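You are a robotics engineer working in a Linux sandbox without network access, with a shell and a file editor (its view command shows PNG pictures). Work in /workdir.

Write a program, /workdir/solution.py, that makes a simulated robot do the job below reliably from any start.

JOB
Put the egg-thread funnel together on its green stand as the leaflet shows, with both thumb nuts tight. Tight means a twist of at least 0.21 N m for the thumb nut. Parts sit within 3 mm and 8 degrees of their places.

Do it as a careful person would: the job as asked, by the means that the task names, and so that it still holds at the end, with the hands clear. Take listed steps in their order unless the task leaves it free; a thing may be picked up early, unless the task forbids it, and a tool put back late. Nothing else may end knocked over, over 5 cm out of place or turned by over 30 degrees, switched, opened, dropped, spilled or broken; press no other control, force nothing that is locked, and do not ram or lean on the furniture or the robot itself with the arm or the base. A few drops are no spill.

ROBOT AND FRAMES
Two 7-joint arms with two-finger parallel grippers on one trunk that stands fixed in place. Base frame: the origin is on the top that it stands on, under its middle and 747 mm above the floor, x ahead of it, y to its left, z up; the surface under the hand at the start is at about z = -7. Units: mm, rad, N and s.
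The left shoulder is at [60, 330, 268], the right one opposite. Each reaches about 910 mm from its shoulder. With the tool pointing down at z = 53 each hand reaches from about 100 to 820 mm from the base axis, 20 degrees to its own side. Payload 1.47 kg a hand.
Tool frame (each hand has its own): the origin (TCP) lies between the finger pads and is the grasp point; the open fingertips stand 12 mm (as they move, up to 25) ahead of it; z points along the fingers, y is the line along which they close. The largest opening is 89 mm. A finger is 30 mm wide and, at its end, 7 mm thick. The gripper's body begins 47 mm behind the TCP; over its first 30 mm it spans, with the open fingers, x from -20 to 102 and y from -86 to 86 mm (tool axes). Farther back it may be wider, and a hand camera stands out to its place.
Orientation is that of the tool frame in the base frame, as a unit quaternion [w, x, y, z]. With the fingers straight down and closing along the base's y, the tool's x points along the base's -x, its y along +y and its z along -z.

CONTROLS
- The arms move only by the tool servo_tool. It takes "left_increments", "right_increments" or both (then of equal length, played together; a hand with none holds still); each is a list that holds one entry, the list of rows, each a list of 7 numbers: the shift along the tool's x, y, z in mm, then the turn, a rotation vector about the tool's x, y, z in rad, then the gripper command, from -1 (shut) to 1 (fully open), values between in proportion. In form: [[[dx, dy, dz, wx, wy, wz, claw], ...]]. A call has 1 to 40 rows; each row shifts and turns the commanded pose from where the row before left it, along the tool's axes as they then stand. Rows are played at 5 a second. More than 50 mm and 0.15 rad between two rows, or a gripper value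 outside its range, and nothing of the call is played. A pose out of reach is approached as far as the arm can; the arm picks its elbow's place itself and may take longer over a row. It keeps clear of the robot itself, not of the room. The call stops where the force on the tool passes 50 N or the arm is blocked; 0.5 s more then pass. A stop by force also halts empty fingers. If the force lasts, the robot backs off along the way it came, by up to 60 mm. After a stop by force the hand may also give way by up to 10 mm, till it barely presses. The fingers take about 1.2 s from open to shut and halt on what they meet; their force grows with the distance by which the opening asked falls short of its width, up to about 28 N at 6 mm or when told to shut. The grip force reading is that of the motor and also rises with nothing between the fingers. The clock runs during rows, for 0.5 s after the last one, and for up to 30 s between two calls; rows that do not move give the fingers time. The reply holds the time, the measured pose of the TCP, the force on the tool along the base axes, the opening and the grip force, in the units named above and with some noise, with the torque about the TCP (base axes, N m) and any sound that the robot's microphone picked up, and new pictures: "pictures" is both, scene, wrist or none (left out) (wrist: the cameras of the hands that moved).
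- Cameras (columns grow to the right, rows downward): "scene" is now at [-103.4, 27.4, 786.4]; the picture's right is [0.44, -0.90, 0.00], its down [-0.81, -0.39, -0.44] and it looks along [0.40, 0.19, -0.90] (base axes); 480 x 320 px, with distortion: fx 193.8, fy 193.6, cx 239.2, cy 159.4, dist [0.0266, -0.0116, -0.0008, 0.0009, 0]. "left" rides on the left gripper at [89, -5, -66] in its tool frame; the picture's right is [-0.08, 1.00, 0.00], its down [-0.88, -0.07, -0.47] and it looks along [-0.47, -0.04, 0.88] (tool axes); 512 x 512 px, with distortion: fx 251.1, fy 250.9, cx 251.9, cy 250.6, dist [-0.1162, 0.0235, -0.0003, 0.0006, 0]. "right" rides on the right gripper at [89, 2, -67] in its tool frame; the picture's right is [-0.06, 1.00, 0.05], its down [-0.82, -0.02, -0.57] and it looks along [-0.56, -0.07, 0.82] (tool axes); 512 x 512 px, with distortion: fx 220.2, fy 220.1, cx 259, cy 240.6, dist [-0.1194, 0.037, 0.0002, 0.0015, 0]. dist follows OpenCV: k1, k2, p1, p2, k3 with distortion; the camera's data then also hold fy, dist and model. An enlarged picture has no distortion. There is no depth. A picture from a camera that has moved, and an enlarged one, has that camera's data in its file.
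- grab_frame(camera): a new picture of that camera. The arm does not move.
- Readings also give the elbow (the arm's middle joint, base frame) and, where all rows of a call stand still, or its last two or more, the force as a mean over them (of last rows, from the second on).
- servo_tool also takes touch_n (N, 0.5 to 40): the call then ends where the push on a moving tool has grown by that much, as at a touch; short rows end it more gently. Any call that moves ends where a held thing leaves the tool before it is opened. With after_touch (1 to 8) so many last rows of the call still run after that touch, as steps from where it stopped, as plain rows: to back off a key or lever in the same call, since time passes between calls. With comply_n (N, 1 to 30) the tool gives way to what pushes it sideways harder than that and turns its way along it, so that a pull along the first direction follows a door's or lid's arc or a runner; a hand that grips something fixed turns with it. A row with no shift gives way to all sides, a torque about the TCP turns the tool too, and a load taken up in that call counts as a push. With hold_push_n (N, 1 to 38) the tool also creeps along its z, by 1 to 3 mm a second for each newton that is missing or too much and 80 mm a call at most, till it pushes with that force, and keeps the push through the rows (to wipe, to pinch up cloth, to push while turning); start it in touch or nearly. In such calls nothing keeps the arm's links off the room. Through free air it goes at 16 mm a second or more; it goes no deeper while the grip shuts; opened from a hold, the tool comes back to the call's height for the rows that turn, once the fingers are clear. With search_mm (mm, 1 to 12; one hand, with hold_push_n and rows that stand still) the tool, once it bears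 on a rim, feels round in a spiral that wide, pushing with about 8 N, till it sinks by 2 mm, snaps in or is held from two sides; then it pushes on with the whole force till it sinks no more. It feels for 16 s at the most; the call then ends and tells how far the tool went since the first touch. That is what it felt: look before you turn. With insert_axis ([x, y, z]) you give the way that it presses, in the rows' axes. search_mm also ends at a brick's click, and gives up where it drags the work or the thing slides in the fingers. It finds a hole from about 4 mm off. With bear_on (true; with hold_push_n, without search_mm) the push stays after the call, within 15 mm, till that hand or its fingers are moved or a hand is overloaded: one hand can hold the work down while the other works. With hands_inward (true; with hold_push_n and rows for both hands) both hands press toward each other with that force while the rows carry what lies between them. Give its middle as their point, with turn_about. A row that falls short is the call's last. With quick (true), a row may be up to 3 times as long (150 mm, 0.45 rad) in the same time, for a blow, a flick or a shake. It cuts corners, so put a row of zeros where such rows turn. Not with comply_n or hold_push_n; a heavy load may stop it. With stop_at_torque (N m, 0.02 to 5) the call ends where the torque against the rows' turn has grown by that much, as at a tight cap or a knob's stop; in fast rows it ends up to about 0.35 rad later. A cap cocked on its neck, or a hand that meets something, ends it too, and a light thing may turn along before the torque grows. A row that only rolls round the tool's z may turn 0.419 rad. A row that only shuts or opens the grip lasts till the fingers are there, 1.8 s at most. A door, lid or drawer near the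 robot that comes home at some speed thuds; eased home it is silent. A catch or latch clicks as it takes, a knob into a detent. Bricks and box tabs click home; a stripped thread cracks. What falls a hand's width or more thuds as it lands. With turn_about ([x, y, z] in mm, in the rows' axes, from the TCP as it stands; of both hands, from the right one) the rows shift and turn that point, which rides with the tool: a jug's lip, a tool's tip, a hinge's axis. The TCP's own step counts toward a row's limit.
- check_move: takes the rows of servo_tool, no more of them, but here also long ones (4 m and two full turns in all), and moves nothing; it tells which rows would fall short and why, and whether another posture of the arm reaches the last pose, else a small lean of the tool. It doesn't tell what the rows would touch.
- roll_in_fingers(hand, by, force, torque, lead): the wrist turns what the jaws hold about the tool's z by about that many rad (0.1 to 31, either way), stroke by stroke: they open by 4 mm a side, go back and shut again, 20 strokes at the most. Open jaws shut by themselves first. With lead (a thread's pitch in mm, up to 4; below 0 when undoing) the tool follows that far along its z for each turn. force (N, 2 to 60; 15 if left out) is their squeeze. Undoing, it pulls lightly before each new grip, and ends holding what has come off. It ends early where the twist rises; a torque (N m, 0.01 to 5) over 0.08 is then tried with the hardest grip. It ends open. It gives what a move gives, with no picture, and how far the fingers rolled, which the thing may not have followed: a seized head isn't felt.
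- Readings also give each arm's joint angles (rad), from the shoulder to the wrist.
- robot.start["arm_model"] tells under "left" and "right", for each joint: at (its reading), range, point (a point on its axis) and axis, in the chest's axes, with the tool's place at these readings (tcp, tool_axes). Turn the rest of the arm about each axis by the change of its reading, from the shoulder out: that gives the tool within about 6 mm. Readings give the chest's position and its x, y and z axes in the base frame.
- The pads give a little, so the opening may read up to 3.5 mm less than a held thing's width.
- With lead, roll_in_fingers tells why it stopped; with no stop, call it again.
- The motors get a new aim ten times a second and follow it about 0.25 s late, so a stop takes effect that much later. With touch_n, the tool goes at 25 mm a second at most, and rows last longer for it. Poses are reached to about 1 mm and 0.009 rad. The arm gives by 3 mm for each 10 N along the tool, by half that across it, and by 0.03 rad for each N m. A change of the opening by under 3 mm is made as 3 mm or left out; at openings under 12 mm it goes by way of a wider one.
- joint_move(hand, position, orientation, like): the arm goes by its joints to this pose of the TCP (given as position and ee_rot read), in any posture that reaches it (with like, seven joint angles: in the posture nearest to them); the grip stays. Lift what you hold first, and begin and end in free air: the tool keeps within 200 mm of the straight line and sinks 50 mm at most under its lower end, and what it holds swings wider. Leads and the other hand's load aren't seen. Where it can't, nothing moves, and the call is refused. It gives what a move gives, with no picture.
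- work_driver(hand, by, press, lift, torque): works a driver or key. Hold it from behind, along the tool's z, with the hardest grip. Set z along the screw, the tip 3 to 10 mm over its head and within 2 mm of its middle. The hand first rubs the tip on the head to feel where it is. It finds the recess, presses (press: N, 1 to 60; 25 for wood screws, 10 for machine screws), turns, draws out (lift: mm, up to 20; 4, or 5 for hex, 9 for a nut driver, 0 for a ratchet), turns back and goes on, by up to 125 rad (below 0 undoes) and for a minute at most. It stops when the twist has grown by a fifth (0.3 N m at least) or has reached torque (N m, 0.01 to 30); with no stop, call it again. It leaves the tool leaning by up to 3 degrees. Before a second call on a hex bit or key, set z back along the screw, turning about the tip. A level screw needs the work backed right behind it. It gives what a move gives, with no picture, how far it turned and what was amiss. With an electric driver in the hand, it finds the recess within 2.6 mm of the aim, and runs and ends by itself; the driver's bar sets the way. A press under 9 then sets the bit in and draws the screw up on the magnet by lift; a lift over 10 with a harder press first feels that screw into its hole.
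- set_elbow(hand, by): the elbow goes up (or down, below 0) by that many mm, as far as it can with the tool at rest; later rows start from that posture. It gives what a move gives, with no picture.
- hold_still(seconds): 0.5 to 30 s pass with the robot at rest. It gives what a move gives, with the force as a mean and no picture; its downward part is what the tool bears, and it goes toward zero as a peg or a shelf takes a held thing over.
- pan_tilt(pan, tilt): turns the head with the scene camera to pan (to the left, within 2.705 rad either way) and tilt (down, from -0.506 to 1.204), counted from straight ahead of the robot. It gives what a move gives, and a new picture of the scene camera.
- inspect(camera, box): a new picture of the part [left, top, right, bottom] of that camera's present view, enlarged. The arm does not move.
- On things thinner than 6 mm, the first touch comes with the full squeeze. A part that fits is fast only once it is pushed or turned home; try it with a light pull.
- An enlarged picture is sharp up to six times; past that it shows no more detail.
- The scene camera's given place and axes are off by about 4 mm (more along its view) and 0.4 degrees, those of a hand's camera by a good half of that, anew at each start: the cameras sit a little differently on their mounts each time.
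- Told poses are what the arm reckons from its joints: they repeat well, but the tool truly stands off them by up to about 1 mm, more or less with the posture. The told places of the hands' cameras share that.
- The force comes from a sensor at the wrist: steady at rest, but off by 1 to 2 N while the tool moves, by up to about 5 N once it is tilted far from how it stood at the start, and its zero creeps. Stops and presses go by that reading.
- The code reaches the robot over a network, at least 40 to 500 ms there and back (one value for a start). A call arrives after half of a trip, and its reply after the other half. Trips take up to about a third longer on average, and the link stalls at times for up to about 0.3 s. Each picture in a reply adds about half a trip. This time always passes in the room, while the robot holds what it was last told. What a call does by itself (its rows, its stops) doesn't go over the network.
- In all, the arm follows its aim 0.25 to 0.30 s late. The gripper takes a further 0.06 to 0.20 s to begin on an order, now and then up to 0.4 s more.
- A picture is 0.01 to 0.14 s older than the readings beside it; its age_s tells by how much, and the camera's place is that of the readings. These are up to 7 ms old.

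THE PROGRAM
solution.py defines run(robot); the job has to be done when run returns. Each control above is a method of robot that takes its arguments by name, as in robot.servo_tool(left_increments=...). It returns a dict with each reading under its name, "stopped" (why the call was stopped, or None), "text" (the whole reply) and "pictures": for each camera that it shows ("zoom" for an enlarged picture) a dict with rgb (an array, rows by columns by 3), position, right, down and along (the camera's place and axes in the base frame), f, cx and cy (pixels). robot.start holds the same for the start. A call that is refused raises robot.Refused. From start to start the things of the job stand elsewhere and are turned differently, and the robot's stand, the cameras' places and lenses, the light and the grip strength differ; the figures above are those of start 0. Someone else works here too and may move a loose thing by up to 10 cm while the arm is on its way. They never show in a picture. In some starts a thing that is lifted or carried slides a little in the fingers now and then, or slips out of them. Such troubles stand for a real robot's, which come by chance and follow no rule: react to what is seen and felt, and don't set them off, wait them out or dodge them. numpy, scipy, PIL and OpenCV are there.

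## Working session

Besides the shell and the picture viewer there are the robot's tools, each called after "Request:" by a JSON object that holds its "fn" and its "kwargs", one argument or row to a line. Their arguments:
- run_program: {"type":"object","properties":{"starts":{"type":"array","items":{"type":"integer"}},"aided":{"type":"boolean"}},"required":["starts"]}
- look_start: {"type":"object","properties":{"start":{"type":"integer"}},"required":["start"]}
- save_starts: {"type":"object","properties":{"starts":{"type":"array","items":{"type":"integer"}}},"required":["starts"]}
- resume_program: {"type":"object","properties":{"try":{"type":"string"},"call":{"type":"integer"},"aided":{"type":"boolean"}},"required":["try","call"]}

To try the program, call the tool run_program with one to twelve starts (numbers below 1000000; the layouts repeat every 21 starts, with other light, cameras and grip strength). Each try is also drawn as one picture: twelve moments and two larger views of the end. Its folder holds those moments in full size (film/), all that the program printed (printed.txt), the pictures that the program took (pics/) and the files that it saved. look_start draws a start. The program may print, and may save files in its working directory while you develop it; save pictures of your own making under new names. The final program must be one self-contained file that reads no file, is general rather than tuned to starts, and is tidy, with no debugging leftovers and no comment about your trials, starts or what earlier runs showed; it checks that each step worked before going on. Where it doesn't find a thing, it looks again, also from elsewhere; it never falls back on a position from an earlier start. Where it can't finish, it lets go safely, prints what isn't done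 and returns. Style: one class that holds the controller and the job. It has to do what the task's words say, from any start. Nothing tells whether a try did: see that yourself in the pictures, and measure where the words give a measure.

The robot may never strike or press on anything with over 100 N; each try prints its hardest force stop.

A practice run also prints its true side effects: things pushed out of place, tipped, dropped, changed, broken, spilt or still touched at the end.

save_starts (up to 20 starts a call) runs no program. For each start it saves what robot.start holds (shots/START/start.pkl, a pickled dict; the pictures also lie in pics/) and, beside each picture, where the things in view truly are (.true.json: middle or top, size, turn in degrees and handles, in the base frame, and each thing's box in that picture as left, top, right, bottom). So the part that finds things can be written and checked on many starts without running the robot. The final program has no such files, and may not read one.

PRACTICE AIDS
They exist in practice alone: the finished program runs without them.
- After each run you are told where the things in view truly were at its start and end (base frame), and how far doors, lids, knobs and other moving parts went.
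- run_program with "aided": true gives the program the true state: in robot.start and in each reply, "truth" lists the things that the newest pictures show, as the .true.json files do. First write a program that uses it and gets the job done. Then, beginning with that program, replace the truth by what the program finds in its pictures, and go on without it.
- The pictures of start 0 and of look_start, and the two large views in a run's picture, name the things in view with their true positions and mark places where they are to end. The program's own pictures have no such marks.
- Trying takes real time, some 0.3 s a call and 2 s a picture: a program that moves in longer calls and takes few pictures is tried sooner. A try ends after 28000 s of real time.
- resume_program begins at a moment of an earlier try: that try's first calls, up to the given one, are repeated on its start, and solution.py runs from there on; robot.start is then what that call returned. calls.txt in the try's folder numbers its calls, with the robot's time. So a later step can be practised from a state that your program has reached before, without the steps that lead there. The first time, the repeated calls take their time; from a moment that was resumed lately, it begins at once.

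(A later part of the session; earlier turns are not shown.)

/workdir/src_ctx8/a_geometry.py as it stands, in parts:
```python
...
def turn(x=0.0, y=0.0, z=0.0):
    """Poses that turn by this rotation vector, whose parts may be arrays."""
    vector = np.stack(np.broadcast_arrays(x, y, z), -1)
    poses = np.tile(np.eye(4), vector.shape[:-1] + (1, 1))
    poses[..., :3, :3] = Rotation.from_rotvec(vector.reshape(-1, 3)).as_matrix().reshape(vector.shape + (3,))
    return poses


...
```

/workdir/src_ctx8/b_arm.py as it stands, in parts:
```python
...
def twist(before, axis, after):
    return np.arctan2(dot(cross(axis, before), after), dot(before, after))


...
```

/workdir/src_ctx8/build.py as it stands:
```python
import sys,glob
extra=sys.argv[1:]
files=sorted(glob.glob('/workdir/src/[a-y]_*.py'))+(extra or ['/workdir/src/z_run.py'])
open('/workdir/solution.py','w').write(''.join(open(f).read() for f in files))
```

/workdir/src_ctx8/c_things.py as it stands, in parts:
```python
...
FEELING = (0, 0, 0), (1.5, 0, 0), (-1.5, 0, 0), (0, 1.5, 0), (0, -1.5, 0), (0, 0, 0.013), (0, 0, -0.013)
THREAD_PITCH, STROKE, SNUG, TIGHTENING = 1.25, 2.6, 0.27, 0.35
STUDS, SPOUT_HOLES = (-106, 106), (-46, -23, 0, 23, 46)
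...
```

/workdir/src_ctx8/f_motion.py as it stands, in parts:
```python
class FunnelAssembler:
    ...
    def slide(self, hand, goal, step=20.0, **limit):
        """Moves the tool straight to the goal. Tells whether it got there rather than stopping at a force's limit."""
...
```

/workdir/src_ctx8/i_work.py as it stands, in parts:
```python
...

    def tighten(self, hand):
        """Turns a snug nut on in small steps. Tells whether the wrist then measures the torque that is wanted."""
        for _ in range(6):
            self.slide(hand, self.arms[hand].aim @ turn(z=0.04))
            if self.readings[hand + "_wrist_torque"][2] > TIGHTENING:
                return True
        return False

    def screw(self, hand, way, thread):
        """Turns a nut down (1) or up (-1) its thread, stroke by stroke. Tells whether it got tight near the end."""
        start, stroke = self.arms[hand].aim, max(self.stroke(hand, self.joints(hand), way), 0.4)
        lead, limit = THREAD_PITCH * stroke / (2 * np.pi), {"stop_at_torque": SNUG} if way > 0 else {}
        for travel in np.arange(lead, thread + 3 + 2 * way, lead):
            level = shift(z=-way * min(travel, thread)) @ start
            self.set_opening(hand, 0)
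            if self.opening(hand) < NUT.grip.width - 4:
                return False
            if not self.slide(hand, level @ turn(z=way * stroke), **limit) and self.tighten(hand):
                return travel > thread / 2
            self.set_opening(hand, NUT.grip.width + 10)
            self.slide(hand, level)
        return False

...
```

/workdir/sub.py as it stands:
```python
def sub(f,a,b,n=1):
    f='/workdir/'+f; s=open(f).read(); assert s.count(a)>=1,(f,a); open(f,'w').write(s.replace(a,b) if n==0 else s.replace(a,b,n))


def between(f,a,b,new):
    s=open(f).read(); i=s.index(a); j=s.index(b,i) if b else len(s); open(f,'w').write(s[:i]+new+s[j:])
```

```bash
cd /workdir && grep -h "roll \[\|tighten" runs/03[5-9]*/log.txt runs/040*/log.txt | sed 's/\[[^]]*\] \[[^]]*\] //' | cut -c1-150 | tail -70; grep -H "let_go w 2[89]" runs/02[78]*/log.txt runs/034*/log.txt | cut -c1-80
```

```text
534   roll [-0.6 -1.6 -0.1  3.2 -0.1  1.5  0.6] w 44.4 [-0.01, -0.05, 0.01]
536   roll [-0.2 -1.6 -0.4  3.1 -0.4  1.6 -0.6] w 44.4 [-0.03, -0.04, 0.01]
538   roll [-0.5 -1.6 -0.1  3.2 -0.1  1.5  0.1] w 44.4 [0.01, -0.06, 0.02]
540   roll [-0.6 -1.6 -0.1  3.1 -0.1  1.5  0.1] w 44.4 [0.01, -0.05, 0.02]
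542   roll [-0.5 -1.6 -0.1  3.2 -0.1  1.5  0.1] w 44.4 [-0.03, -0.04, 0.02]
544   roll [-0.7 -1.6  0.1  3.2  0.1  1.5  0.6] w 44.4 [0.0, -0.07, 0.02]
546   roll [-0.6 -1.6 -0.1  3.1 -0.1  1.5  0.1] w 44.0 [-0.01, -0.03, 0.02]
548   roll [-0.6 -1.6 -0.1  3.2 -0.1  1.5  0.1] w 44.0 [0.01, -0.01, 0.02]
550   roll [-0.6 -1.6 -0.1  3.2 -0.1  1.5  0.1] w 44.0 [0.02, -0.02, 0.03]
552   roll [-0.6 -1.6 -0.1  3.2 -0.1  1.5  0.1] w 44.0 [-0.02, -0.06, 0.02]
554   roll [-0.5 -1.6 -0.2  3.2 -0.1  1.5  0.2] w 44.4 [-0.04, -0.04, 0.03]
556   roll [-0.5 -1.6 -0.1  3.2 -0.1  1.5  0.2] w 44.4 [-0.03, -0.08, 0.03]
558   roll [-0.5 -1.6 -0.1  3.2 -0.1  1.5  0.2] w 44.4 [-0.01, -0.06, 0.03]
560   roll [-0.5 -1.6 -0.1  3.2 -0.1  1.5  0.1] w 44.9 [0.01, -0.06, 0.03]
562   roll [-0.5 -1.6 -0.2  3.2 -0.2  1.5  0.2] w 44.4 [0.0, -0.07, 0.03]
564   roll [-0.4 -1.6 -0.3  3.2 -0.3  1.6  1. ] w 44.4 [-0.07, -0.04, 0.02]
566   roll [-0.4 -1.6 -0.3  3.2 -0.3  1.6  1. ] w 43.6 [-0.03, -0.07, 0.02]
568   roll [-0.3 -1.6 -0.4  3.1 -0.4  1.6  0.7] w 29.9 [-0.02, -0.07, 0.03]
571   roll [-0.4 -1.6 -0.2  3.2 -0.2  1.5  1.1] w 44.0 [-0.02, -0.04, 0.03]
573   roll [-0.3 -1.6 -0.3  3.1 -0.3  1.6  0.7] w 29.3 [-0.05, -0.11, 0.03]
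576   roll [-0.5 -1.6 -0.2  3.2 -0.2  1.5  0.6] w 44.0 [-0.06, -0.06, 0.02]
578   roll [-0.4 -1.6 -0.2  3.2 -0.2  1.5  0.6] w 44.0 [-0.01, -0.03, 0.01]
580   roll [-0.4 -1.6 -0.2  3.2 -0.2  1.5  0.6] w 44.0 [-0.04, -0.05, 0.02]
582   roll [-0.4 -1.6 -0.2  3.2 -0.2  1.6  0.7] w 44.0 [-0.06, -0.05, 0.01]
584   roll [-0.4 -1.6 -0.2  3.2 -0.2  1.6  0.6] w 44.4 [-0.01, -0.06, 0.02]
586   roll [-0.4 -1.6 -0.3  3.2 -0.3  1.5  0.7] w 44.4 [-0.04, -0.07, 0.02]
588   roll [-0.5 -1.6 -0.2  3.2 -0.2  1.5  0.6] w 44.4 [-0.04, -0.03, 0.02]
590   roll [-0.4 -1.6 -0.2  3.2 -0.2  1.5  0.6] w 44.4 [-0.05, -0.09, 0.02]
592   roll [-0.4 -1.6 -0.3  3.2 -0.3  1.6  0.7] w 44.4 [-0.05, -0.06, 0.02]
594   roll [-0.4 -1.6 -0.3  3.2 -0.3  1.6  0.7] w 44.4 [-0.02, -0.04, 0.02]
596   roll [-0.4 -1.6 -0.3  3.2 -0.3  1.5  0.7] w 44.4 [-0.02, -0.07, 0.01]
598   roll [-0.4 -1.6 -0.3  3.2 -0.3  1.6  0.7] w 44.4 [-0.02, -0.07, 0.01]
600   roll [-0.4 -1.6 -0.2  3.2 -0.2  1.5  0.6] w 43.6 [0.0, -0.06, 0.01]
602   roll [-0.4 -1.6 -0.3  3.2 -0.3  1.5  0.7] w 43.6 [-0.03, -0.06, 0.02]
604   roll [-0.4 -1.6 -0.3  3.2 -0.3  1.6  0.7] w 43.6 [-0.04, -0.08, 0.01]
606   roll [-0.4 -1.6 -0.3  3.2 -0.3  1.6  0.7] w 44.4 [-0.05, -0.09, 0.02]
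608   roll [-0.3 -1.6 -0.3  3.2 -0.3  1.6  0.6] w 29.7 [-0.03, -0.07, 0.03]
611   roll [-0.3 -1.6 -0.3  3.2 -0.3  1.6  0.6] w 29.7 [-0.02, -0.05, 0.01]
349   roll [-2.5, 4.7, -2.9] [-0.06, -0.01, 0.05]
381   roll [-1.7, 3.4, -0.1] [0.05, 0.06, 0.05]
413   roll [-3.2, 3.0, -0.2] [-0.01, 0.05, 0.05]
437   roll [-0.9, 0.2, 1.0] [-0.03, -0.02, -0.01]
471   roll [0.3, -0.8, 0.0] [-0.03, -0.19, 0.0]
503   roll [1.9, -2.0, 3.6] [-0.06, -0.26, 0.03]
527   roll [1.0, 0.4, 0.1] [-0.26, 0.03, -0.27]
416   roll [-0.2, 0.2, -0.4] [0.03, -0.09, 0.0]
448   roll [2.0, -2.1, 1.4] [-0.09, -0.06, 0.04]
476   roll [0.7, 0.6, -0.8] [0.2, 0.14, -0.18]
477   tighten [0.18, 0.08, 0.2]
478   tighten [-0.15, -0.1, 0.2]
479   tighten [0.19, 0.09, 0.33]
480   tighten [0.23, 0.13, 0.44]
550   roll [-0.2, -0.1, 1.2] [0.01, -0.09, 0.01]
582   roll [-0.5, -0.3, 0.6] [0.03, -0.09, 0.02]
398   roll [-1.5, 1.6, -0.5] [-0.01, 0.12, 0.05]
430   roll [-2.4, 1.6, -0.7] [0.03, 0.02, 0.04]
454   roll [-0.3, 0.5, -0.8] [0.17, 0.24, -0.1]
455   tighten [-0.18, -0.26, 0.22]
456   tighten [-0.05, -0.07, 0.36]
606   roll [-0.2, 0.1, -2.5] [0.03, -0.09, 0.06]
638   roll [-0.3, 0.0, 0.6] [0.09, -0.1, -0.01]
662   roll [-1.3, -0.9, 1.2] [0.26, -0.14, -0.24]
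663   tighten [0.05, -0.07, 0.32]
664   tighten [0.03, 0.01, 0.29]
665   tighten [0.08, -0.08, 0.29]
666   tighten [0.11, -0.1, 0.23]
667   tighten [0.1, -0.12, 0.26]
668   tighten [0.13, -0.11, 0.34]
672   roll [-0.3, -0.1, 1.5] [0.03, -0.14, -0.33]
673   tighten [0.03, -0.08, 0.48]
runs/034_start1/log.txt:400 let_go w 29.6 f 27.7 z 0.4 t 610
runs/034_start11/log.txt:333 let_go w 28.8 f 27.8 z 0.8 t 514
runs/034_start13/log.txt:428 let_go w 29.6 f 28.1 z 1.3 t 813
runs/034_start14/log.txt:348 let_go w 29.9 f 28.6 z 117.5 t 560
runs/034_start14/log.txt:377 let_go w 29.3 f 27.8 z 118.9 t 635
runs/034_start14/log.txt:390 let_go w 29.3 f 27.3 z 117.8 t 698
runs/034_start14/log.txt:403 let_go w 29.3 f 28.1 z 119.2 t 720
runs/034_start14/log.txt:443 let_go w 29.9 f 27.6 z 113.8 t 1107
runs/034_start14/log.txt:530 let_go w 29.7 f 27.7 z 114.7 t 1329
runs/034_start14/log.txt:587 let_go w 29.3 f 27.7 z 3.9 t 1668
runs/034_start16/log.txt:440 let_go w 29.6 f 28.1 z 0.5 t 854
runs/034_start3/log.txt:414 let_go w 29.6 f 27.8 z 0.3 t 704
```

```bash
cd /workdir; python - <<'E'
from sub import sub, between
between('src/i_work.py','    def tighten(','    def screw(','''    def tighten(self, hand):
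        """Turns a snug nut on in small steps, up to a firm twist. Tells whether the wrist measures it as tight."""
        torques = [0.0]
        while len(torques) < 7 and torques[-1] < FIRM:
            self.slide(hand, self.arms[hand].aim @ turn(z=0.04))
            torques.append(self.readings[hand + "_wrist_torque"][2])
        return torques[-1] >= FIRM or np.median(torques) > TIGHT

''')
sub('src/c_things.py','THREAD_PITCH, STROKE, SNUG, TIGHTENING = 1.25, 2.6, 0.27, 0.35','THREAD_PITCH, STROKE = 1.25, 2.6\nSNUG, TIGHT, FIRM = 0.2, 0.25, 0.35  # N m')
E
python src/build.py dev/dbg.py
```

```text
(no output)
```

Request:
{"fn": "run_program", "kwargs": {
  "starts": [10,12,14,18,2,4],
  "aided": true
}}

```text
start 10: the program ran to its end; ended at 1257 s after 675 calls; force stops 0; side effects: none; picture: runs/041_start10/film.png
truly, at the start (base frame, mm): drip pan middle [420.0, -623.0, 3.0], turned -175.0 degrees; spout plate middle [123.0, 130.0, 12.0], turned 75.0 degrees; gasket middle [206.0, 114.0, 10.0], turned 80.0 degrees; copper funnel middle [362.0, -8.0, 20.0], turned 111.0 degrees; brass spout middle [406.0, -202.0, -4.0], turned -154.0 degrees; brass spout middle [86.0, -479.0, -4.0], turned 175.0 degrees; brass spout middle [273.0, -547.0, -4.0], turned -73.0 degrees; brass spout middle [242.0, -513.0, 16.0], turned 34.0 degrees; brass spout middle [348.0, -305.0, -4.0], turned -84.0 degrees; yolk sieve middle [442.0, -442.0, 8.0], turned -99.0 degrees; funnel lid middle [68.0, -139.0, 6.0], turned 113.0 degrees; thumb nut middle [25.0, -445.0, 0.0], turned -48.0 degrees; thumb nut middle [323.0, -387.0, 0.0], turned 88.0 degrees; leaflet middle [545.0, -106.0, 123.0], turned -77.0 degrees; funnel stand middle [204.0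, -164.0, 49.0], turned -80.0 degrees; plate rest middle [164.0, 124.0, -1.0], turned -99.0 degrees
truly, at the end (base frame, mm): drip pan middle [203.0, -164.0, 17.0], turned -80.0 degrees; spout plate middle [205.0, -164.0, 89.0], turned -80.0 degrees; gasket middle [203.0, -164.0, 95.0], turned -80.0 degrees; copper funnel middle [203.0, -164.0, 127.0], turned -81.0 degrees; yolk sieve middle [203.0, -164.0, 150.0], turned -80.0 degrees; funnel lid middle [203.0, -164.0, 177.0], turned -80.0 degrees; thumb nut middle [221.0, -269.0, 110.0], turned -155.0 degrees; thumb nut middle [186.0, -60.0, 110.0], turned 130.0 degrees; leaflet middle [545.0, -106.0, 123.0], turned -77.0 degrees
Trying again: the drip pan has slid in the fingers.
Trying again: the spout plate has slid in the fingers.
Trying again: the left arm was stopped: stopped (left hand): the held thing left the tool; the commanded pose is now the measured one.
Trying again: the lid isn't in the fingers.
Trying again: the left arm refuses its way.
Trying again: the left hand fell short.
The funnel is together.
calls 670 clock 1257.2

start 12: the program ran to its end; ended at 1185 s after 656 calls; force stops 0; side effects: none; picture: runs/041_start12/film.png
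truly, at the start (base frame, mm): drip pan middle [271.0, -391.0, 8.0], turned 161.0 degrees; spout plate middle [138.0, 476.0, 17.0], turned 99.0 degrees; gasket middle [229.0, 482.0, 15.0], turned -84.0 degrees; copper funnel middle [384.0, 396.0, 25.0], turned -104.0 degrees; brass spout middle [68.0, -156.0, 0.0], turned -61.0 degrees; brass spout middle [347.0, 184.0, 0.0], turned -144.0 degrees; brass spout middle [343.0, 70.0, 0.0], turned 167.0 degrees; brass spout middle [129.0, 81.0, 0.0], turned 71.0 degrees; brass spout middle [91.0, -66.0, 0.0], turned -58.0 degrees; yolk sieve middle [362.0, -163.0, 13.0], turned -9.0 degrees; funnel lid middle [433.0, -18.0, 11.0], turned 40.0 degrees; thumb nut middle [556.0, -92.0, 5.0], turned -81.0 degrees; thumb nut middle [383.0, -308.0, 5.0], turned -32.0 degrees; leaflet middle [607.0, 222.0, 127.0], turned -87.0 degrees; spout rack middle [220.0, -124.0, 21.0], turned -84.0 degrees; funnel stand middle [227.0, 144.0, 54.0], turned -84.0 degrees
truly, at the end (base frame, mm): drip pan middle [227.0, 143.0, 22.0], turned -84.0 degrees; spout plate middle [227.0, 143.0, 94.0], turned -84.0 degrees; gasket middle [227.0, 143.0, 99.0], turned -84.0 degrees; copper funnel middle [227.0, 144.0, 131.0], turned 96.0 degrees; yolk sieve middle [228.0, 143.0, 154.0], turned 96.0 degrees; funnel lid middle [229.0, 142.0, 181.0], turned -84.0 degrees; thumb nut middle [237.0, 38.0, 114.0], turned 41.0 degrees; thumb nut middle [215.0, 249.0, 114.0], turned 44.0 degrees; plate rest middle [185.0, 477.0, 4.0], turned -84.0 degrees
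Trying again: the spout plate has slid in the fingers.
Trying again: no free way for the left arm.
Trying again: no free way for the left arm.
Trying again: no free way for the left arm.
Trying again: the gasket has slid in the fingers.
Trying again: the left hand was stopped: stopped in row 5 (left hand): the held thing left the tool; the commanded pose is now the measured one.
Trying again: the funnel isn't in the fingers.
The funnel is together.
calls 655 clock 1184.6

start 14: the program ran to its end; ended at 1394 s after 771 calls; force stops 0; side effects: none; picture: runs/041_start14/film.png
truly, at the start (base frame, mm): drip pan middle [306.0, 98.0, 10.0], turned -80.0 degrees; spout plate middle [-7.0, 643.0, 19.0], turned 79.0 degrees; gasket middle [98.0, 598.0, 17.0], turned 70.0 degrees; copper funnel middle [291.0, 597.0, 27.0], turned 111.0 degrees; brass spout middle [330.0, -113.0, 3.0], turned 135.0 degrees; brass spout middle [175.0, -44.0, 3.0], turned -179.0 degrees; brass spout middle [319.0, 328.0, 3.0], turned 67.0 degrees; brass spout middle [521.0, -12.0, 3.0], turned -121.0 degrees; brass spout middle [401.0, 17.0, 3.0], turned -80.0 degrees; yolk sieve middle [168.0, -187.0, 15.0], turned -40.0 degrees; funnel lid middle [419.0, 152.0, 13.0], turned -90.0 degrees; thumb nut middle [375.0, -39.0, 7.0], turned 81.0 degrees; thumb nut middle [87.0, 196.0, 7.0], turned 25.0 degrees; leaflet middle [550.0, 374.0, 130.0], turned -77.0 degrees; spout rack middle [222.0, 39.0, 15.0], turned -76.0 degrees; funnel stand middle [204.0, 309.0, 56.0], turned -72.0 degrees
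truly, at the end (base frame, mm): drip pan middle [205.0, 308.0, 24.0], turned 108.0 degrees; spout plate middle [205.0, 310.0, 96.0], turned 108.0 degrees; gasket middle [205.0, 308.0, 102.0], turned 108.0 degrees; copper funnel middle [291.0, 597.0, 27.0], turned 111.0 degrees; brass spout middle [197.0, 332.0, 91.0], turned -101.0 degrees; brass spout middle [212.0, 288.0, 91.0], turned -82.0 degrees; brass spout middle [191.0, 354.0, 91.0], turned -56.0 degrees; brass spout middle [205.0, 310.0, 91.0], turned -87.0 degrees; brass spout middle [219.0, 267.0, 91.0], turned -139.0 degrees; yolk sieve middle [168.0, -187.0, 15.0], turned -40.0 degrees; funnel lid middle [419.0, 152.0, 13.0], turned -90.0 degrees; thumb nut middle [375.0, -39.0, 7.0], turned 81.0 degrees; thumb nut middle [87.0, 196.0, 7.0], turned 25.0 degrees; plate rest middle [55.0, 614.0, 6.0], turned -107.0 degrees
Trying again: the drip pan isn't where it was.
Trying again: the drip pan has slid in the fingers.
Trying again: the spout plate has slid in the fingers.
Trying again: the spout has slid in the fingers.
Trying again: the gasket doesn't sit right.
Trying again: the left arm refuses its way.
Trying again: the gasket isn't in the fingers.
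Trying again: the gasket isn't in the fingers.
Trying again: the gasket isn't where it was.
Trying again: the left arm refuses its way.
Trying again: the gasket isn't where it was.
The gasket wasn't found.
The gasket wasn't found.
Traceback (most recent call last):
  File "solution.py", line 1891, in run
    else: job.assemble()
          ~~~~~~~~~~~~^^
  File "solution.py", line 1770, in assemble
    while steps and self.persist(self.do_step, steps[0], rounds=40):
                    ~~~~~~~~~~~~^^^^^^^^^^^^^^^^^^^^^^^^^^^^^^^^^^^
  File "solution.py", line 1751, in persist
    if self.readings["clock"] < deadline and work(*arguments):
                                             ~~~~^^^^^^^^^^^^
  File "solution.py", line 1833, in g
    try: return f(*a,**k)
                ~^^^^^^^^
  File "solution.py", line 1728, in do_step
    self.find_again(step.host if self.missing(step.host) else step.kind)
    ~~~~~~~~~~~~~~~^^^^^^^^^^^^^^^^^^^^^^^^^^^^^^^^^^^^^^^^^^^^^^^^^^^^^
  File "solution.py", line 1862, in spy_find
    if misses[0]>=2: raise KeyError('dev stop: not found twice')
                     ^^^^^^^^^^^^^^^^^^^^^^^^^^^^^^^^^^^^^^^^^^^
KeyError: 'dev stop: not found twice'

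calls 765 clock 1393.8

start 18: the program ran to its end; ended at 1098 s after 579 calls; force stops 0; side effects: none; picture: runs/041_start18/film.png
truly, at the start (base frame, mm): drip pan middle [459.0, -238.0, 12.0], turned 75.0 degrees; spout plate middle [194.0, 472.0, 21.0], turned 78.0 degrees; gasket middle [302.0, 454.0, 19.0], turned 70.0 degrees; copper funnel middle [475.0, 356.0, 29.0], turned -108.0 degrees; brass spout middle [119.0, 95.0, 4.0], turned 72.0 degrees; brass spout middle [495.0, -48.0, 4.0], turned 92.0 degrees; brass spout middle [354.0, -254.0, 4.0], turned 59.0 degrees; brass spout middle [107.0, -13.0, 4.0], turned -118.0 degrees; brass spout middle [521.0, -104.0, 4.0], turned 51.0 degrees; yolk sieve middle [366.0, -106.0, 17.0], turned -174.0 degrees; funnel lid middle [433.0, 106.0, 15.0], turned -76.0 degrees; thumb nut middle [202.0, -270.0, 9.0], turned 55.0 degrees; thumb nut middle [161.0, -173.0, 9.0], turned -80.0 degrees; spout rack middle [225.0, -122.0, 17.0], turned -80.0 degrees; funnel stand middle [297.0, 155.0, 58.0], turned -96.0 degrees; leaflet middle [666.0, 187.0, 131.0], turned -100.0 degrees
truly, at the end (base frame, mm): drip pan middle [297.0, 156.0, 26.0], turned -96.0 degrees; spout plate middle [298.0, 155.0, 98.0], turned -96.0 degrees; gasket middle [297.0, 155.0, 104.0], turned -96.0 degrees; copper funnel middle [297.0, 155.0, 136.0], turned -96.0 degrees; yolk sieve middle [297.0, 156.0, 159.0], turned -96.0 degrees; funnel lid middle [297.0, 155.0, 186.0], turned -96.0 degrees; thumb nut middle [286.0, 50.0, 119.0], turned -27.0 degrees
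Trying again: no free way for the left arm.
Trying again: the left arm took another posture.
The funnel is together.
calls 578 clock 1098.4

start 2: the program ran to its end; ended at 1618 s after 846 calls; force stops 0; side effects: none; picture: runs/041_start2/film.png
truly, at the start (base frame, mm): drip pan middle [423.0, 29.0, 10.0], turned 101.0 degrees; spout plate middle [237.0, 509.0, 19.0], turned 64.0 degrees; gasket middle [339.0, 480.0, 17.0], turned 78.0 degrees; copper funnel middle [487.0, 457.0, 27.0], turned -64.0 degrees; brass spout middle [514.0, 261.0, 2.0], turned 1.0 degrees; brass spout middle [403.0, 152.0, 2.0], turned -170.0 degrees; brass spout middle [186.0, -246.0, 2.0], turned 169.0 degrees; brass spout middle [115.0, -174.0, 2.0], turned 85.0 degrees; brass spout middle [482.0, -64.0, 2.0], turned 119.0 degrees; yolk sieve middle [448.0, -221.0, 15.0], turned -142.0 degrees; funnel lid middle [346.0, -45.0, 13.0], turned 79.0 degrees; thumb nut middle [221.0, -259.0, 7.0], turned -122.0 degrees; thumb nut middle [142.0, 92.0, 7.0], turned 168.0 degrees; funnel stand middle [304.0, 198.0, 56.0], turned -96.0 degrees; spout rack middle [213.0, -107.0, 15.0], turned -45.0 degrees; plate rest middle [300.0, 489.0, 6.0], turned -105.0 degrees
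truly, at the end (base frame, mm): drip pan middle [303.0, 198.0, 24.0], turned -96.0 degrees; spout plate middle [304.0, 197.0, 96.0], turned 84.0 degrees; gasket middle [304.0, 198.0, 102.0], turned -96.0 degrees; copper funnel middle [304.0, 198.0, 134.0], turned -96.0 degrees; yolk sieve middle [305.0, 198.0, 157.0], turned -96.0 degrees; funnel lid middle [304.0, 197.0, 184.0], turned 84.0 degrees; thumb nut middle [315.0, 303.0, 117.0], turned -161.0 degrees; thumb nut middle [293.0, 93.0, 117.0], turned -146.0 degrees
Trying again: the left hand was stopped: stopped in row 3 (left hand): the held thing left the tool; the commanded pose is now the measured one.
Trying again: the drip pan isn't in the fingers.
Trying again: the funnel isn't where it was.
Trying again: the thumb nut didn't get tight.
Trying again: the thumb nut isn't in the fingers.
Trying again: the right arm was stopped: stopped (right hand): the held thing left the tool; the commanded pose is now the measured one.
Trying again: the sieve isn't in the fingers.
The funnel is together.
calls 846 clock 1618.4

start 4: the program ran to its end; ended at 1242 s after 605 calls; force stops 0; side effects: none; picture: runs/041_start4/film.png
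truly, at the start (base frame, mm): drip pan middle [445.0, -166.0, 11.0], turned 18.0 degrees; spout plate middle [188.0, 524.0, 20.0], turned 83.0 degrees; gasket middle [282.0, 527.0, 18.0], turned 95.0 degrees; copper funnel middle [495.0, 442.0, 28.0], turned -118.0 degrees; brass spout middle [198.0, 345.0, 3.0], turned 29.0 degrees; brass spout middle [273.0, -267.0, 3.0], turned -102.0 degrees; brass spout middle [410.0, 213.0, 3.0], turned -80.0 degrees; brass spout middle [64.0, -172.0, 3.0], turned -98.0 degrees; brass spout middle [122.0, -216.0, 3.0], turned 97.0 degrees; yolk sieve middle [434.0, 52.0, 16.0], turned -109.0 degrees; funnel lid middle [312.0, -65.0, 14.0], turned -85.0 degrees; thumb nut middle [169.0, -44.0, 8.0], turned -155.0 degrees; thumb nut middle [334.0, -221.0, 8.0], turned -131.0 degrees; funnel stand middle [298.0, 200.0, 57.0], turned -96.0 degrees; leaflet middle [686.0, 236.0, 130.0], turned -102.0 degrees; spout rack middle [233.0, -60.0, 16.0], turned -96.0 degrees
truly, at the end (base frame, mm): drip pan middle [298.0, 200.0, 25.0], turned 84.0 degrees; spout plate middle [297.0, 199.0, 97.0], turned 84.0 degrees; gasket middle [297.0, 199.0, 102.0], turned 83.0 degrees; copper funnel middle [298.0, 200.0, 134.0], turned -96.0 degrees; yolk sieve middle [298.0, 200.0, 157.0], turned -97.0 degrees; funnel lid middle [299.0, 199.0, 184.0], turned -97.0 degrees; thumb nut middle [286.0, 95.0, 117.0], turned 151.0 degrees; thumb nut middle [309.0, 305.0, 117.0], turned 146.0 degrees
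Trying again: the drip pan has slid in the fingers.
Trying again: no free way for the left arm.
Trying again: the funnel has slid in the fingers.
The funnel is together.
calls 605 clock 1241.4
```

```bash
cd /workdir; awk '/do_step gasket/{p=1} p' runs/041_start14/log.txt | cut -c1-190 | head -90
```

```text
324 do_step gasket t 525
324 pick gasket [ 97.8 598.   16.8] left p-0 c8.0 w72 t 525
328   fit sight gasket sup 0.80 moved [ 0.4  0.2 -0.1] [-0.  0.  0.] err [ 0.2  0.1 -0.4] tilt 0.0/0
330   fit sight gasket sup 0.81 moved [-0.   0.1  0.1] [-0.  0. -0.] err [ 0.2  0.2 -0.2] tilt 0.0/0
333   hold w 47.3 f 4.0
335   hold w 46.9 f 4.8
335 do_step gasket t 542
335   hold w 46.9 f 4.8
335 seat gasket p-0 ^6 t 542
341   fit sight_host stand sup 0.60 moved [-1.6 -0.5 -0. ] [-0.   0.  -0.8] err [0.  0.1 0.4] tilt 0.0/0
341   hold w 46.9 f 4.8
342   fit sight_load gasket sup 0.73 moved [0.3 0.2 0.4] [-0. -0.  0.] err [0.5 0.3 0.5] tilt 0.1/0
344   lower left 8.9 False [-0.4, 0.0, -0.3] [0.02, -0.05, 0.02]
344 let_go w 47.3 f 4.6 z 118.3 t 556
347   fit sight_host stand sup 0.65 moved [ 0.3 -0.4 -0.2] [-0.   0.   0.7] err [ 0.3 -0.3  0.2] tilt 0.0/0
348   fit check_seat gasket sup 0.66 moved [-0.2 -0.6  7.1] [-1.9 -0.7 -0.4] err [ 0.1  0.1 -0.8] tilt 2.0/4
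351   fit check_seat gasket sup 0.66 moved [-0.7 -0.2  6.4] [-2.1 -0.3 -0.6] err [-0.4  0.5 -1.5] tilt 2.2/4
351   ERROR the gasket doesn't sit right
351 do_step gasket t 563
351 pick gasket [203.6 308.5 108.5] left p-6 c9.0 w72 t 563
352   REFUSED joint_move it found no way there; nothing moved
352   REFUSED joint_move it found no way there; nothing moved
352   REFUSED joint_move it found no way there; nothing moved
352   ERROR the left arm refuses its way
352 do_step gasket t 565
352 pick gasket [203.6 308.5 108.5] right p6 c10.2 w72 t 565
359   fit sight gasket sup 0.62 moved [ 0.4 -1.2  0.2] [-0.  -0.   0.2] err [ 0.  -0.6 -1.2] tilt 2.2/4
361   fit sight gasket sup 0.60 moved [ 0.1 -0.5  0.4] [-0.  -0.   0.1] err [ 0.1 -1.1 -0.8] tilt 2.2/4
364   hold w 56.1 f 27.0
365   ERROR the gasket isn't in the fingers
365 do_step gasket t 590
366 find_again gasket t 592
383   fit find_again gasket sup 0.77 moved [-0.3  0.1  2.9] [-0.2  0.3  0. ] err [-0.3  0.6  1.2] tilt 4.2/4
383   adopt [('1.84', [204.0, 309.0, 111.0], True)] ['err [-0.3  0.6  1.2] tilt 4.2/4']
383 pick gasket [203.7 308.6 111.2] left p22 c11.8 w72 t 627
389   fit sight gasket sup 0.75 moved [ 0.4 -0.1 -0.5] [ 0.5 -0.1 -0. ] err [0.1 0.4 0.8] tilt 3.7/4
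391   fit sight gasket sup 0.73 moved [ 0.2  0.1 -0.1] [-0.1 -0.5  0.1] err [0.3 0.5 0.6] tilt 3.9/4
394   hold w 56.1 f 27.5
395   ERROR the gasket isn't in the fingers
395 do_step gasket t 646
396 find_again gasket t 648
409   fit find_again gasket sup 0.77 moved [1.  0.2 2.6] [-0.4  1.2  0.1] err [0.7 0.6 0.6] tilt 1.1/0
409   adopt [('1.83', [206.0, 309.0, 103.0], False)] []
413   fit find_again gasket sup 0.34 moved [-0.4  2.8  2.9] [-0.6  0.3 -0.1] err [ 22.5 -69.1  -0. ] tilt 0.9/0
413   adopt [('0.80', [228.0, 239.0, 102.0], False)] []
417   fit find_again gasket sup 0.39 moved [ 0.9 -3.7  0.3] [-3.2  0.6  0.8] err [-20.4  61.   -2.6] tilt 4.4/0
417   adopt [('0.94', [185.0, 369.0, 99.0], False)] []
426   fit find_again gasket sup 0.28 moved [ 1.9  0.8 -3.1] [-2.8  3.7  0.9] err [ 17.2  11.  -46.4] tilt 8.8/0
426   adopt [('-0.28', [222.0, 319.0, 56.0], False)] []
426   fit find_again gasket sup 0.00 moved [0. 0. 0.] [-0. -0.  0.] err [  24.8   -3.5 -103. ] tilt 0.0/0
426   adopt [('0.00', [230.0, 304.0, -1.0], False)] []
476   fit find_again gasket sup 0.69 moved [ 0.6 -0.4  1.9] [ 0.1  0.4 -0.1] err [-0.   0.1  1.5] tilt 1.4/0
476   adopt [('1.65', [205.0, 308.0, 104.0], False)] []
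480   fit find_again gasket sup 0.67 moved [-0.4 -0.4 -0.5] [ 0.3 -1.2  0. ] err [  85.5  289.  -104.5] tilt 1.3/0
480   adopt [('1.61', [290.0, 597.0, -2.0], False)] []
484   fit find_again gasket sup 0.43 moved [ 0.   1.1 -0. ] [-1.5  0.1  0.8] err [ 18.7 -59.   -0.7] tilt 2.3/0
484   adopt [('1.02', [224.0, 249.0, 101.0], True)] ['err [ 18.7 -59.   -0.7] tilt 2.3/0']
484 do_step gasket t 824
484 push gasket [223.7 249.  101.3] left [ 0.8 -0.  -0.5] w0 by [64.2 27.9  0. ] t 824
492   fit sight gasket sup 0.37 moved [-1.1  5.2  0. ] [ 0.  -0.  -2.3] err [ 17.6 -53.7  -0.7] tilt 2.3/0
492   ERROR the gasket isn't where it was
492 do_step gasket t 846
493 find_again gasket t 848
510   fit find_again gasket sup 0.74 moved [ 0.7 -0.5  3.6] [-0.2  0.8  0.3] err [-0.   0.1  0.9] tilt 0.2/0
510   adopt [('1.76', [205.0, 308.0, 103.0], False)] []
514   fit find_again gasket sup 0.58 moved [ 1.8 -1.7  0. ] [-0.4 -0.3  1.8] err [  28.5   -3.7 -103. ] tilt 0.5/0
514   adopt [('0.52', [233.0, 304.0, -1.0], False)] []
519   fit find_again gasket sup 0.61 moved [ 2.5 -2.4 -0.2] [-1.  -0.1  0.3] err [  19.7   22.9 -104.3] tilt 1.0/0
519   adopt [('0.80', [225.0, 331.0, -2.0], False)] []
523   fit find_again gasket sup 0.38 moved [ 1.6 -0.1  2. ] [-0.6  2.1  0.7] err [ 19.4 -59.5  -1. ] tilt 1.7/0
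523   adopt [('0.90', [224.0, 249.0, 101.0], False)] []
527   fit find_again gasket sup 0.40 moved [ 1.4 -4.8  8.8] [2.8 3.  0.6] err [-19.8  60.5   5.2] tilt 2.8/0
527   adopt [('0.96', [185.0, 368.0, 107.0], False)] []
575   fit find_again gasket sup 0.74 moved [-1.  -0.7 -0.2] [-0.6  0.3  0.3] err [-1.1 -0.4 -1.3] tilt 1.6/0
575   adopt [('1.76', [204.0, 308.0, 101.0], False)] []
579   fit find_again gasket sup 0.82 moved [-0.  -0.7 -2.8] [-0.9  0.2 -0.1] err [  86.1  288.7 -107.1] tilt 1.0/0
579   adopt [('1.95', [291.0, 597.0, -5.0], False)] []
583   fit find_again gasket sup 0.40 moved [-2.3  8.7  2.9] [-1.5  0.8  0.3] err [ 19.3 -59.5   0.2] tilt 2.1/0
583   adopt [('0.96', [224.0, 249.0, 102.0], False)] []
587   fit find_again gasket sup 0.43 moved [ 1.5 -7.1  0.3] [-4.  -2.  -0.1] err [-19.9  61.2  -0.4] tilt 4.1/0
587   adopt [('1.01', [185.0, 369.0, 102.0], True)] ['err [-19.9  61.2  -0.4] tilt 4.1/0']
587 do_step gasket t 1035
587 push gasket [185.1 369.2 101.6] left [-0.2 -0.5 -0.8] w0 by [-31.6  62.5   0. ] t 1035
590   fit sight gasket sup 0.42 moved [ 0.7 -1.5  0.9] [2.5 1.5 0.6] err [-19.2  59.7   0.4] tilt 1.5/0
590 do_step gasket t 1044
591 push gasket [185.8 367.7 102.4] left [-0.  -0.3 -1. ] w70 by [27.8 -3.4  0. ] t 1046
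592   REFUSED joint_move it found no way there; nothing moved
593   REFUSED joint_move it found no way there; nothing moved
593   REFUSED joint_move it found no way there; nothing moved
593   ERROR the left arm refuses its way
```

```bash
cd /workdir && export OMP_NUM_THREADS=1 OPENBLAS_NUM_THREADS=1 && cat dev/showfit.py && grep "sight_host" runs/041_start14/log.txt | cut -c1-150 && python dev/showfit.py 041_start14:341 041_start14:347 041_start14:348
```

```text
exec(open('/workdir/dev/replay.py').read())
# usage: showfit.py run:n[:who] ...
ims=[]
for a in sys.argv[1:]:
    run,n,*who=a.split(':')
    for F in load_run(run)['fits']:
        if F['n']==int(n) and (not who or F['who']==who[0]):
            k,vs,sc=get_fit(run,F)
            for v in vs:
                im=overlay(v,k,F['after'],sc); cv2.putText(im,'%s %s %s %.2f'%(run[:3]+run[9:],n,F['who'],F['support']),(4,16),0,0.5,(255,255,255),1); ims.append(im)
sheet(ims,min(len(ims),3 if len(ims)<7 else 4),sc=1 if len(ims)<7 else 0.75)
131   fit sight_host stand sup 0.57 moved [-0.  0. -0.] [-0.   0.   0.1] err [ 0.3 -0.   0.3] tilt 0.0/0
134   fit sight_host stand sup 0.62 moved [ 0.1  0.  -0. ] [-0.  0. -0.] err [0.4 0.  0.3] tilt 0.0/0
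140   fit sight_host stand sup 0.54 moved [-0.1  0.1  0. ] [ 0.   0.  -0.1] err [0.3 0.1 0.3] tilt 0.0/0
169   fit sight_host stand sup 0.70 moved [ 0.  -0.4  0. ] [-0. -0.  0.] err [ 0.3 -0.3  0.3] tilt 0.0/0
174   fit sight_host stand sup 0.68 moved [0.2 0.1 0. ] [-0. -0. -0.] err [ 0.5 -0.2  0.4] tilt 0.0/0
180   fit sight_host stand sup 0.74 moved [-0.8  0.   0. ] [0.  0.  0.3] err [-0.3 -0.2  0.4] tilt 0.0/0
201   fit sight_host spout plate sup 0.74 moved [ 1.   0.9 -0.1] [-0. -0. -0.] err [ 0.8 -0.2  0.3] tilt 0.0/0
207   fit sight_host spout plate sup 0.74 moved [ 0.1 -0.1 -0. ] [-0.  0.  0.] err [ 0.8 -0.3  0.3] tilt 0.0/0
227   fit sight_host spout plate sup 0.70 moved [-0.4 -0.5  0. ] [-0.   0.  -0.1] err [ 0.4 -0.8  0.3] tilt 0.0/0
233   fit sight_host spout plate sup 0.73 moved [0.2 0.3 0.2] [-0.  0. -0.] err [ 0.7 -0.5  0.5] tilt 0.0/0
255   fit sight_host spout plate sup 0.72 moved [ 0.3 -0.  -0.2] [-0. -0.  0.] err [ 1.  -0.5  0.2] tilt 0.0/0
261   fit sight_host spout plate sup 0.77 moved [0.1 0.4 0. ] [-0. -0.  0.] err [ 1.  -0.2  0.3] tilt 0.0/0
281   fit sight_host spout plate sup 0.49 moved [ 0.4 -0.3 -0.3] [-0.  -0.  -0.2] err [ 1.5 -0.4 -0. ] tilt 0.0/0
290   fit sight_host spout plate sup 0.61 moved [0.9 0.3 0.1] [-0.   0.  -0.1] err [ 2.3 -0.1  0.1] tilt 0.0/0
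296   fit sight_host spout plate sup 0.72 moved [-0.7  0.1  0.1] [0.  0.  0.2] err [ 0.6 -0.   0.2] tilt 0.0/0
317   fit sight_host spout plate sup 0.65 moved [-0.1 -0.4  0.1] [-0.  -0.  -0.1] err [ 0.4 -0.4  0.3] tilt 0.0/0
323   fit sight_host spout plate sup 0.65 moved [0.2 0.  0.1] [-0.  0.  0.] err [ 0.6 -0.4  0.4] tilt 0.0/0
341   fit sight_host stand sup 0.60 moved [-1.6 -0.5 -0. ] [-0.   0.  -0.8] err [0.  0.1 0.4] tilt 0.0/0
347   fit sight_host stand sup 0.65 moved [ 0.3 -0.4 -0.2] [-0.   0.   0.7] err [ 0.3 -0.3  0.2] tilt 0.0/0
```

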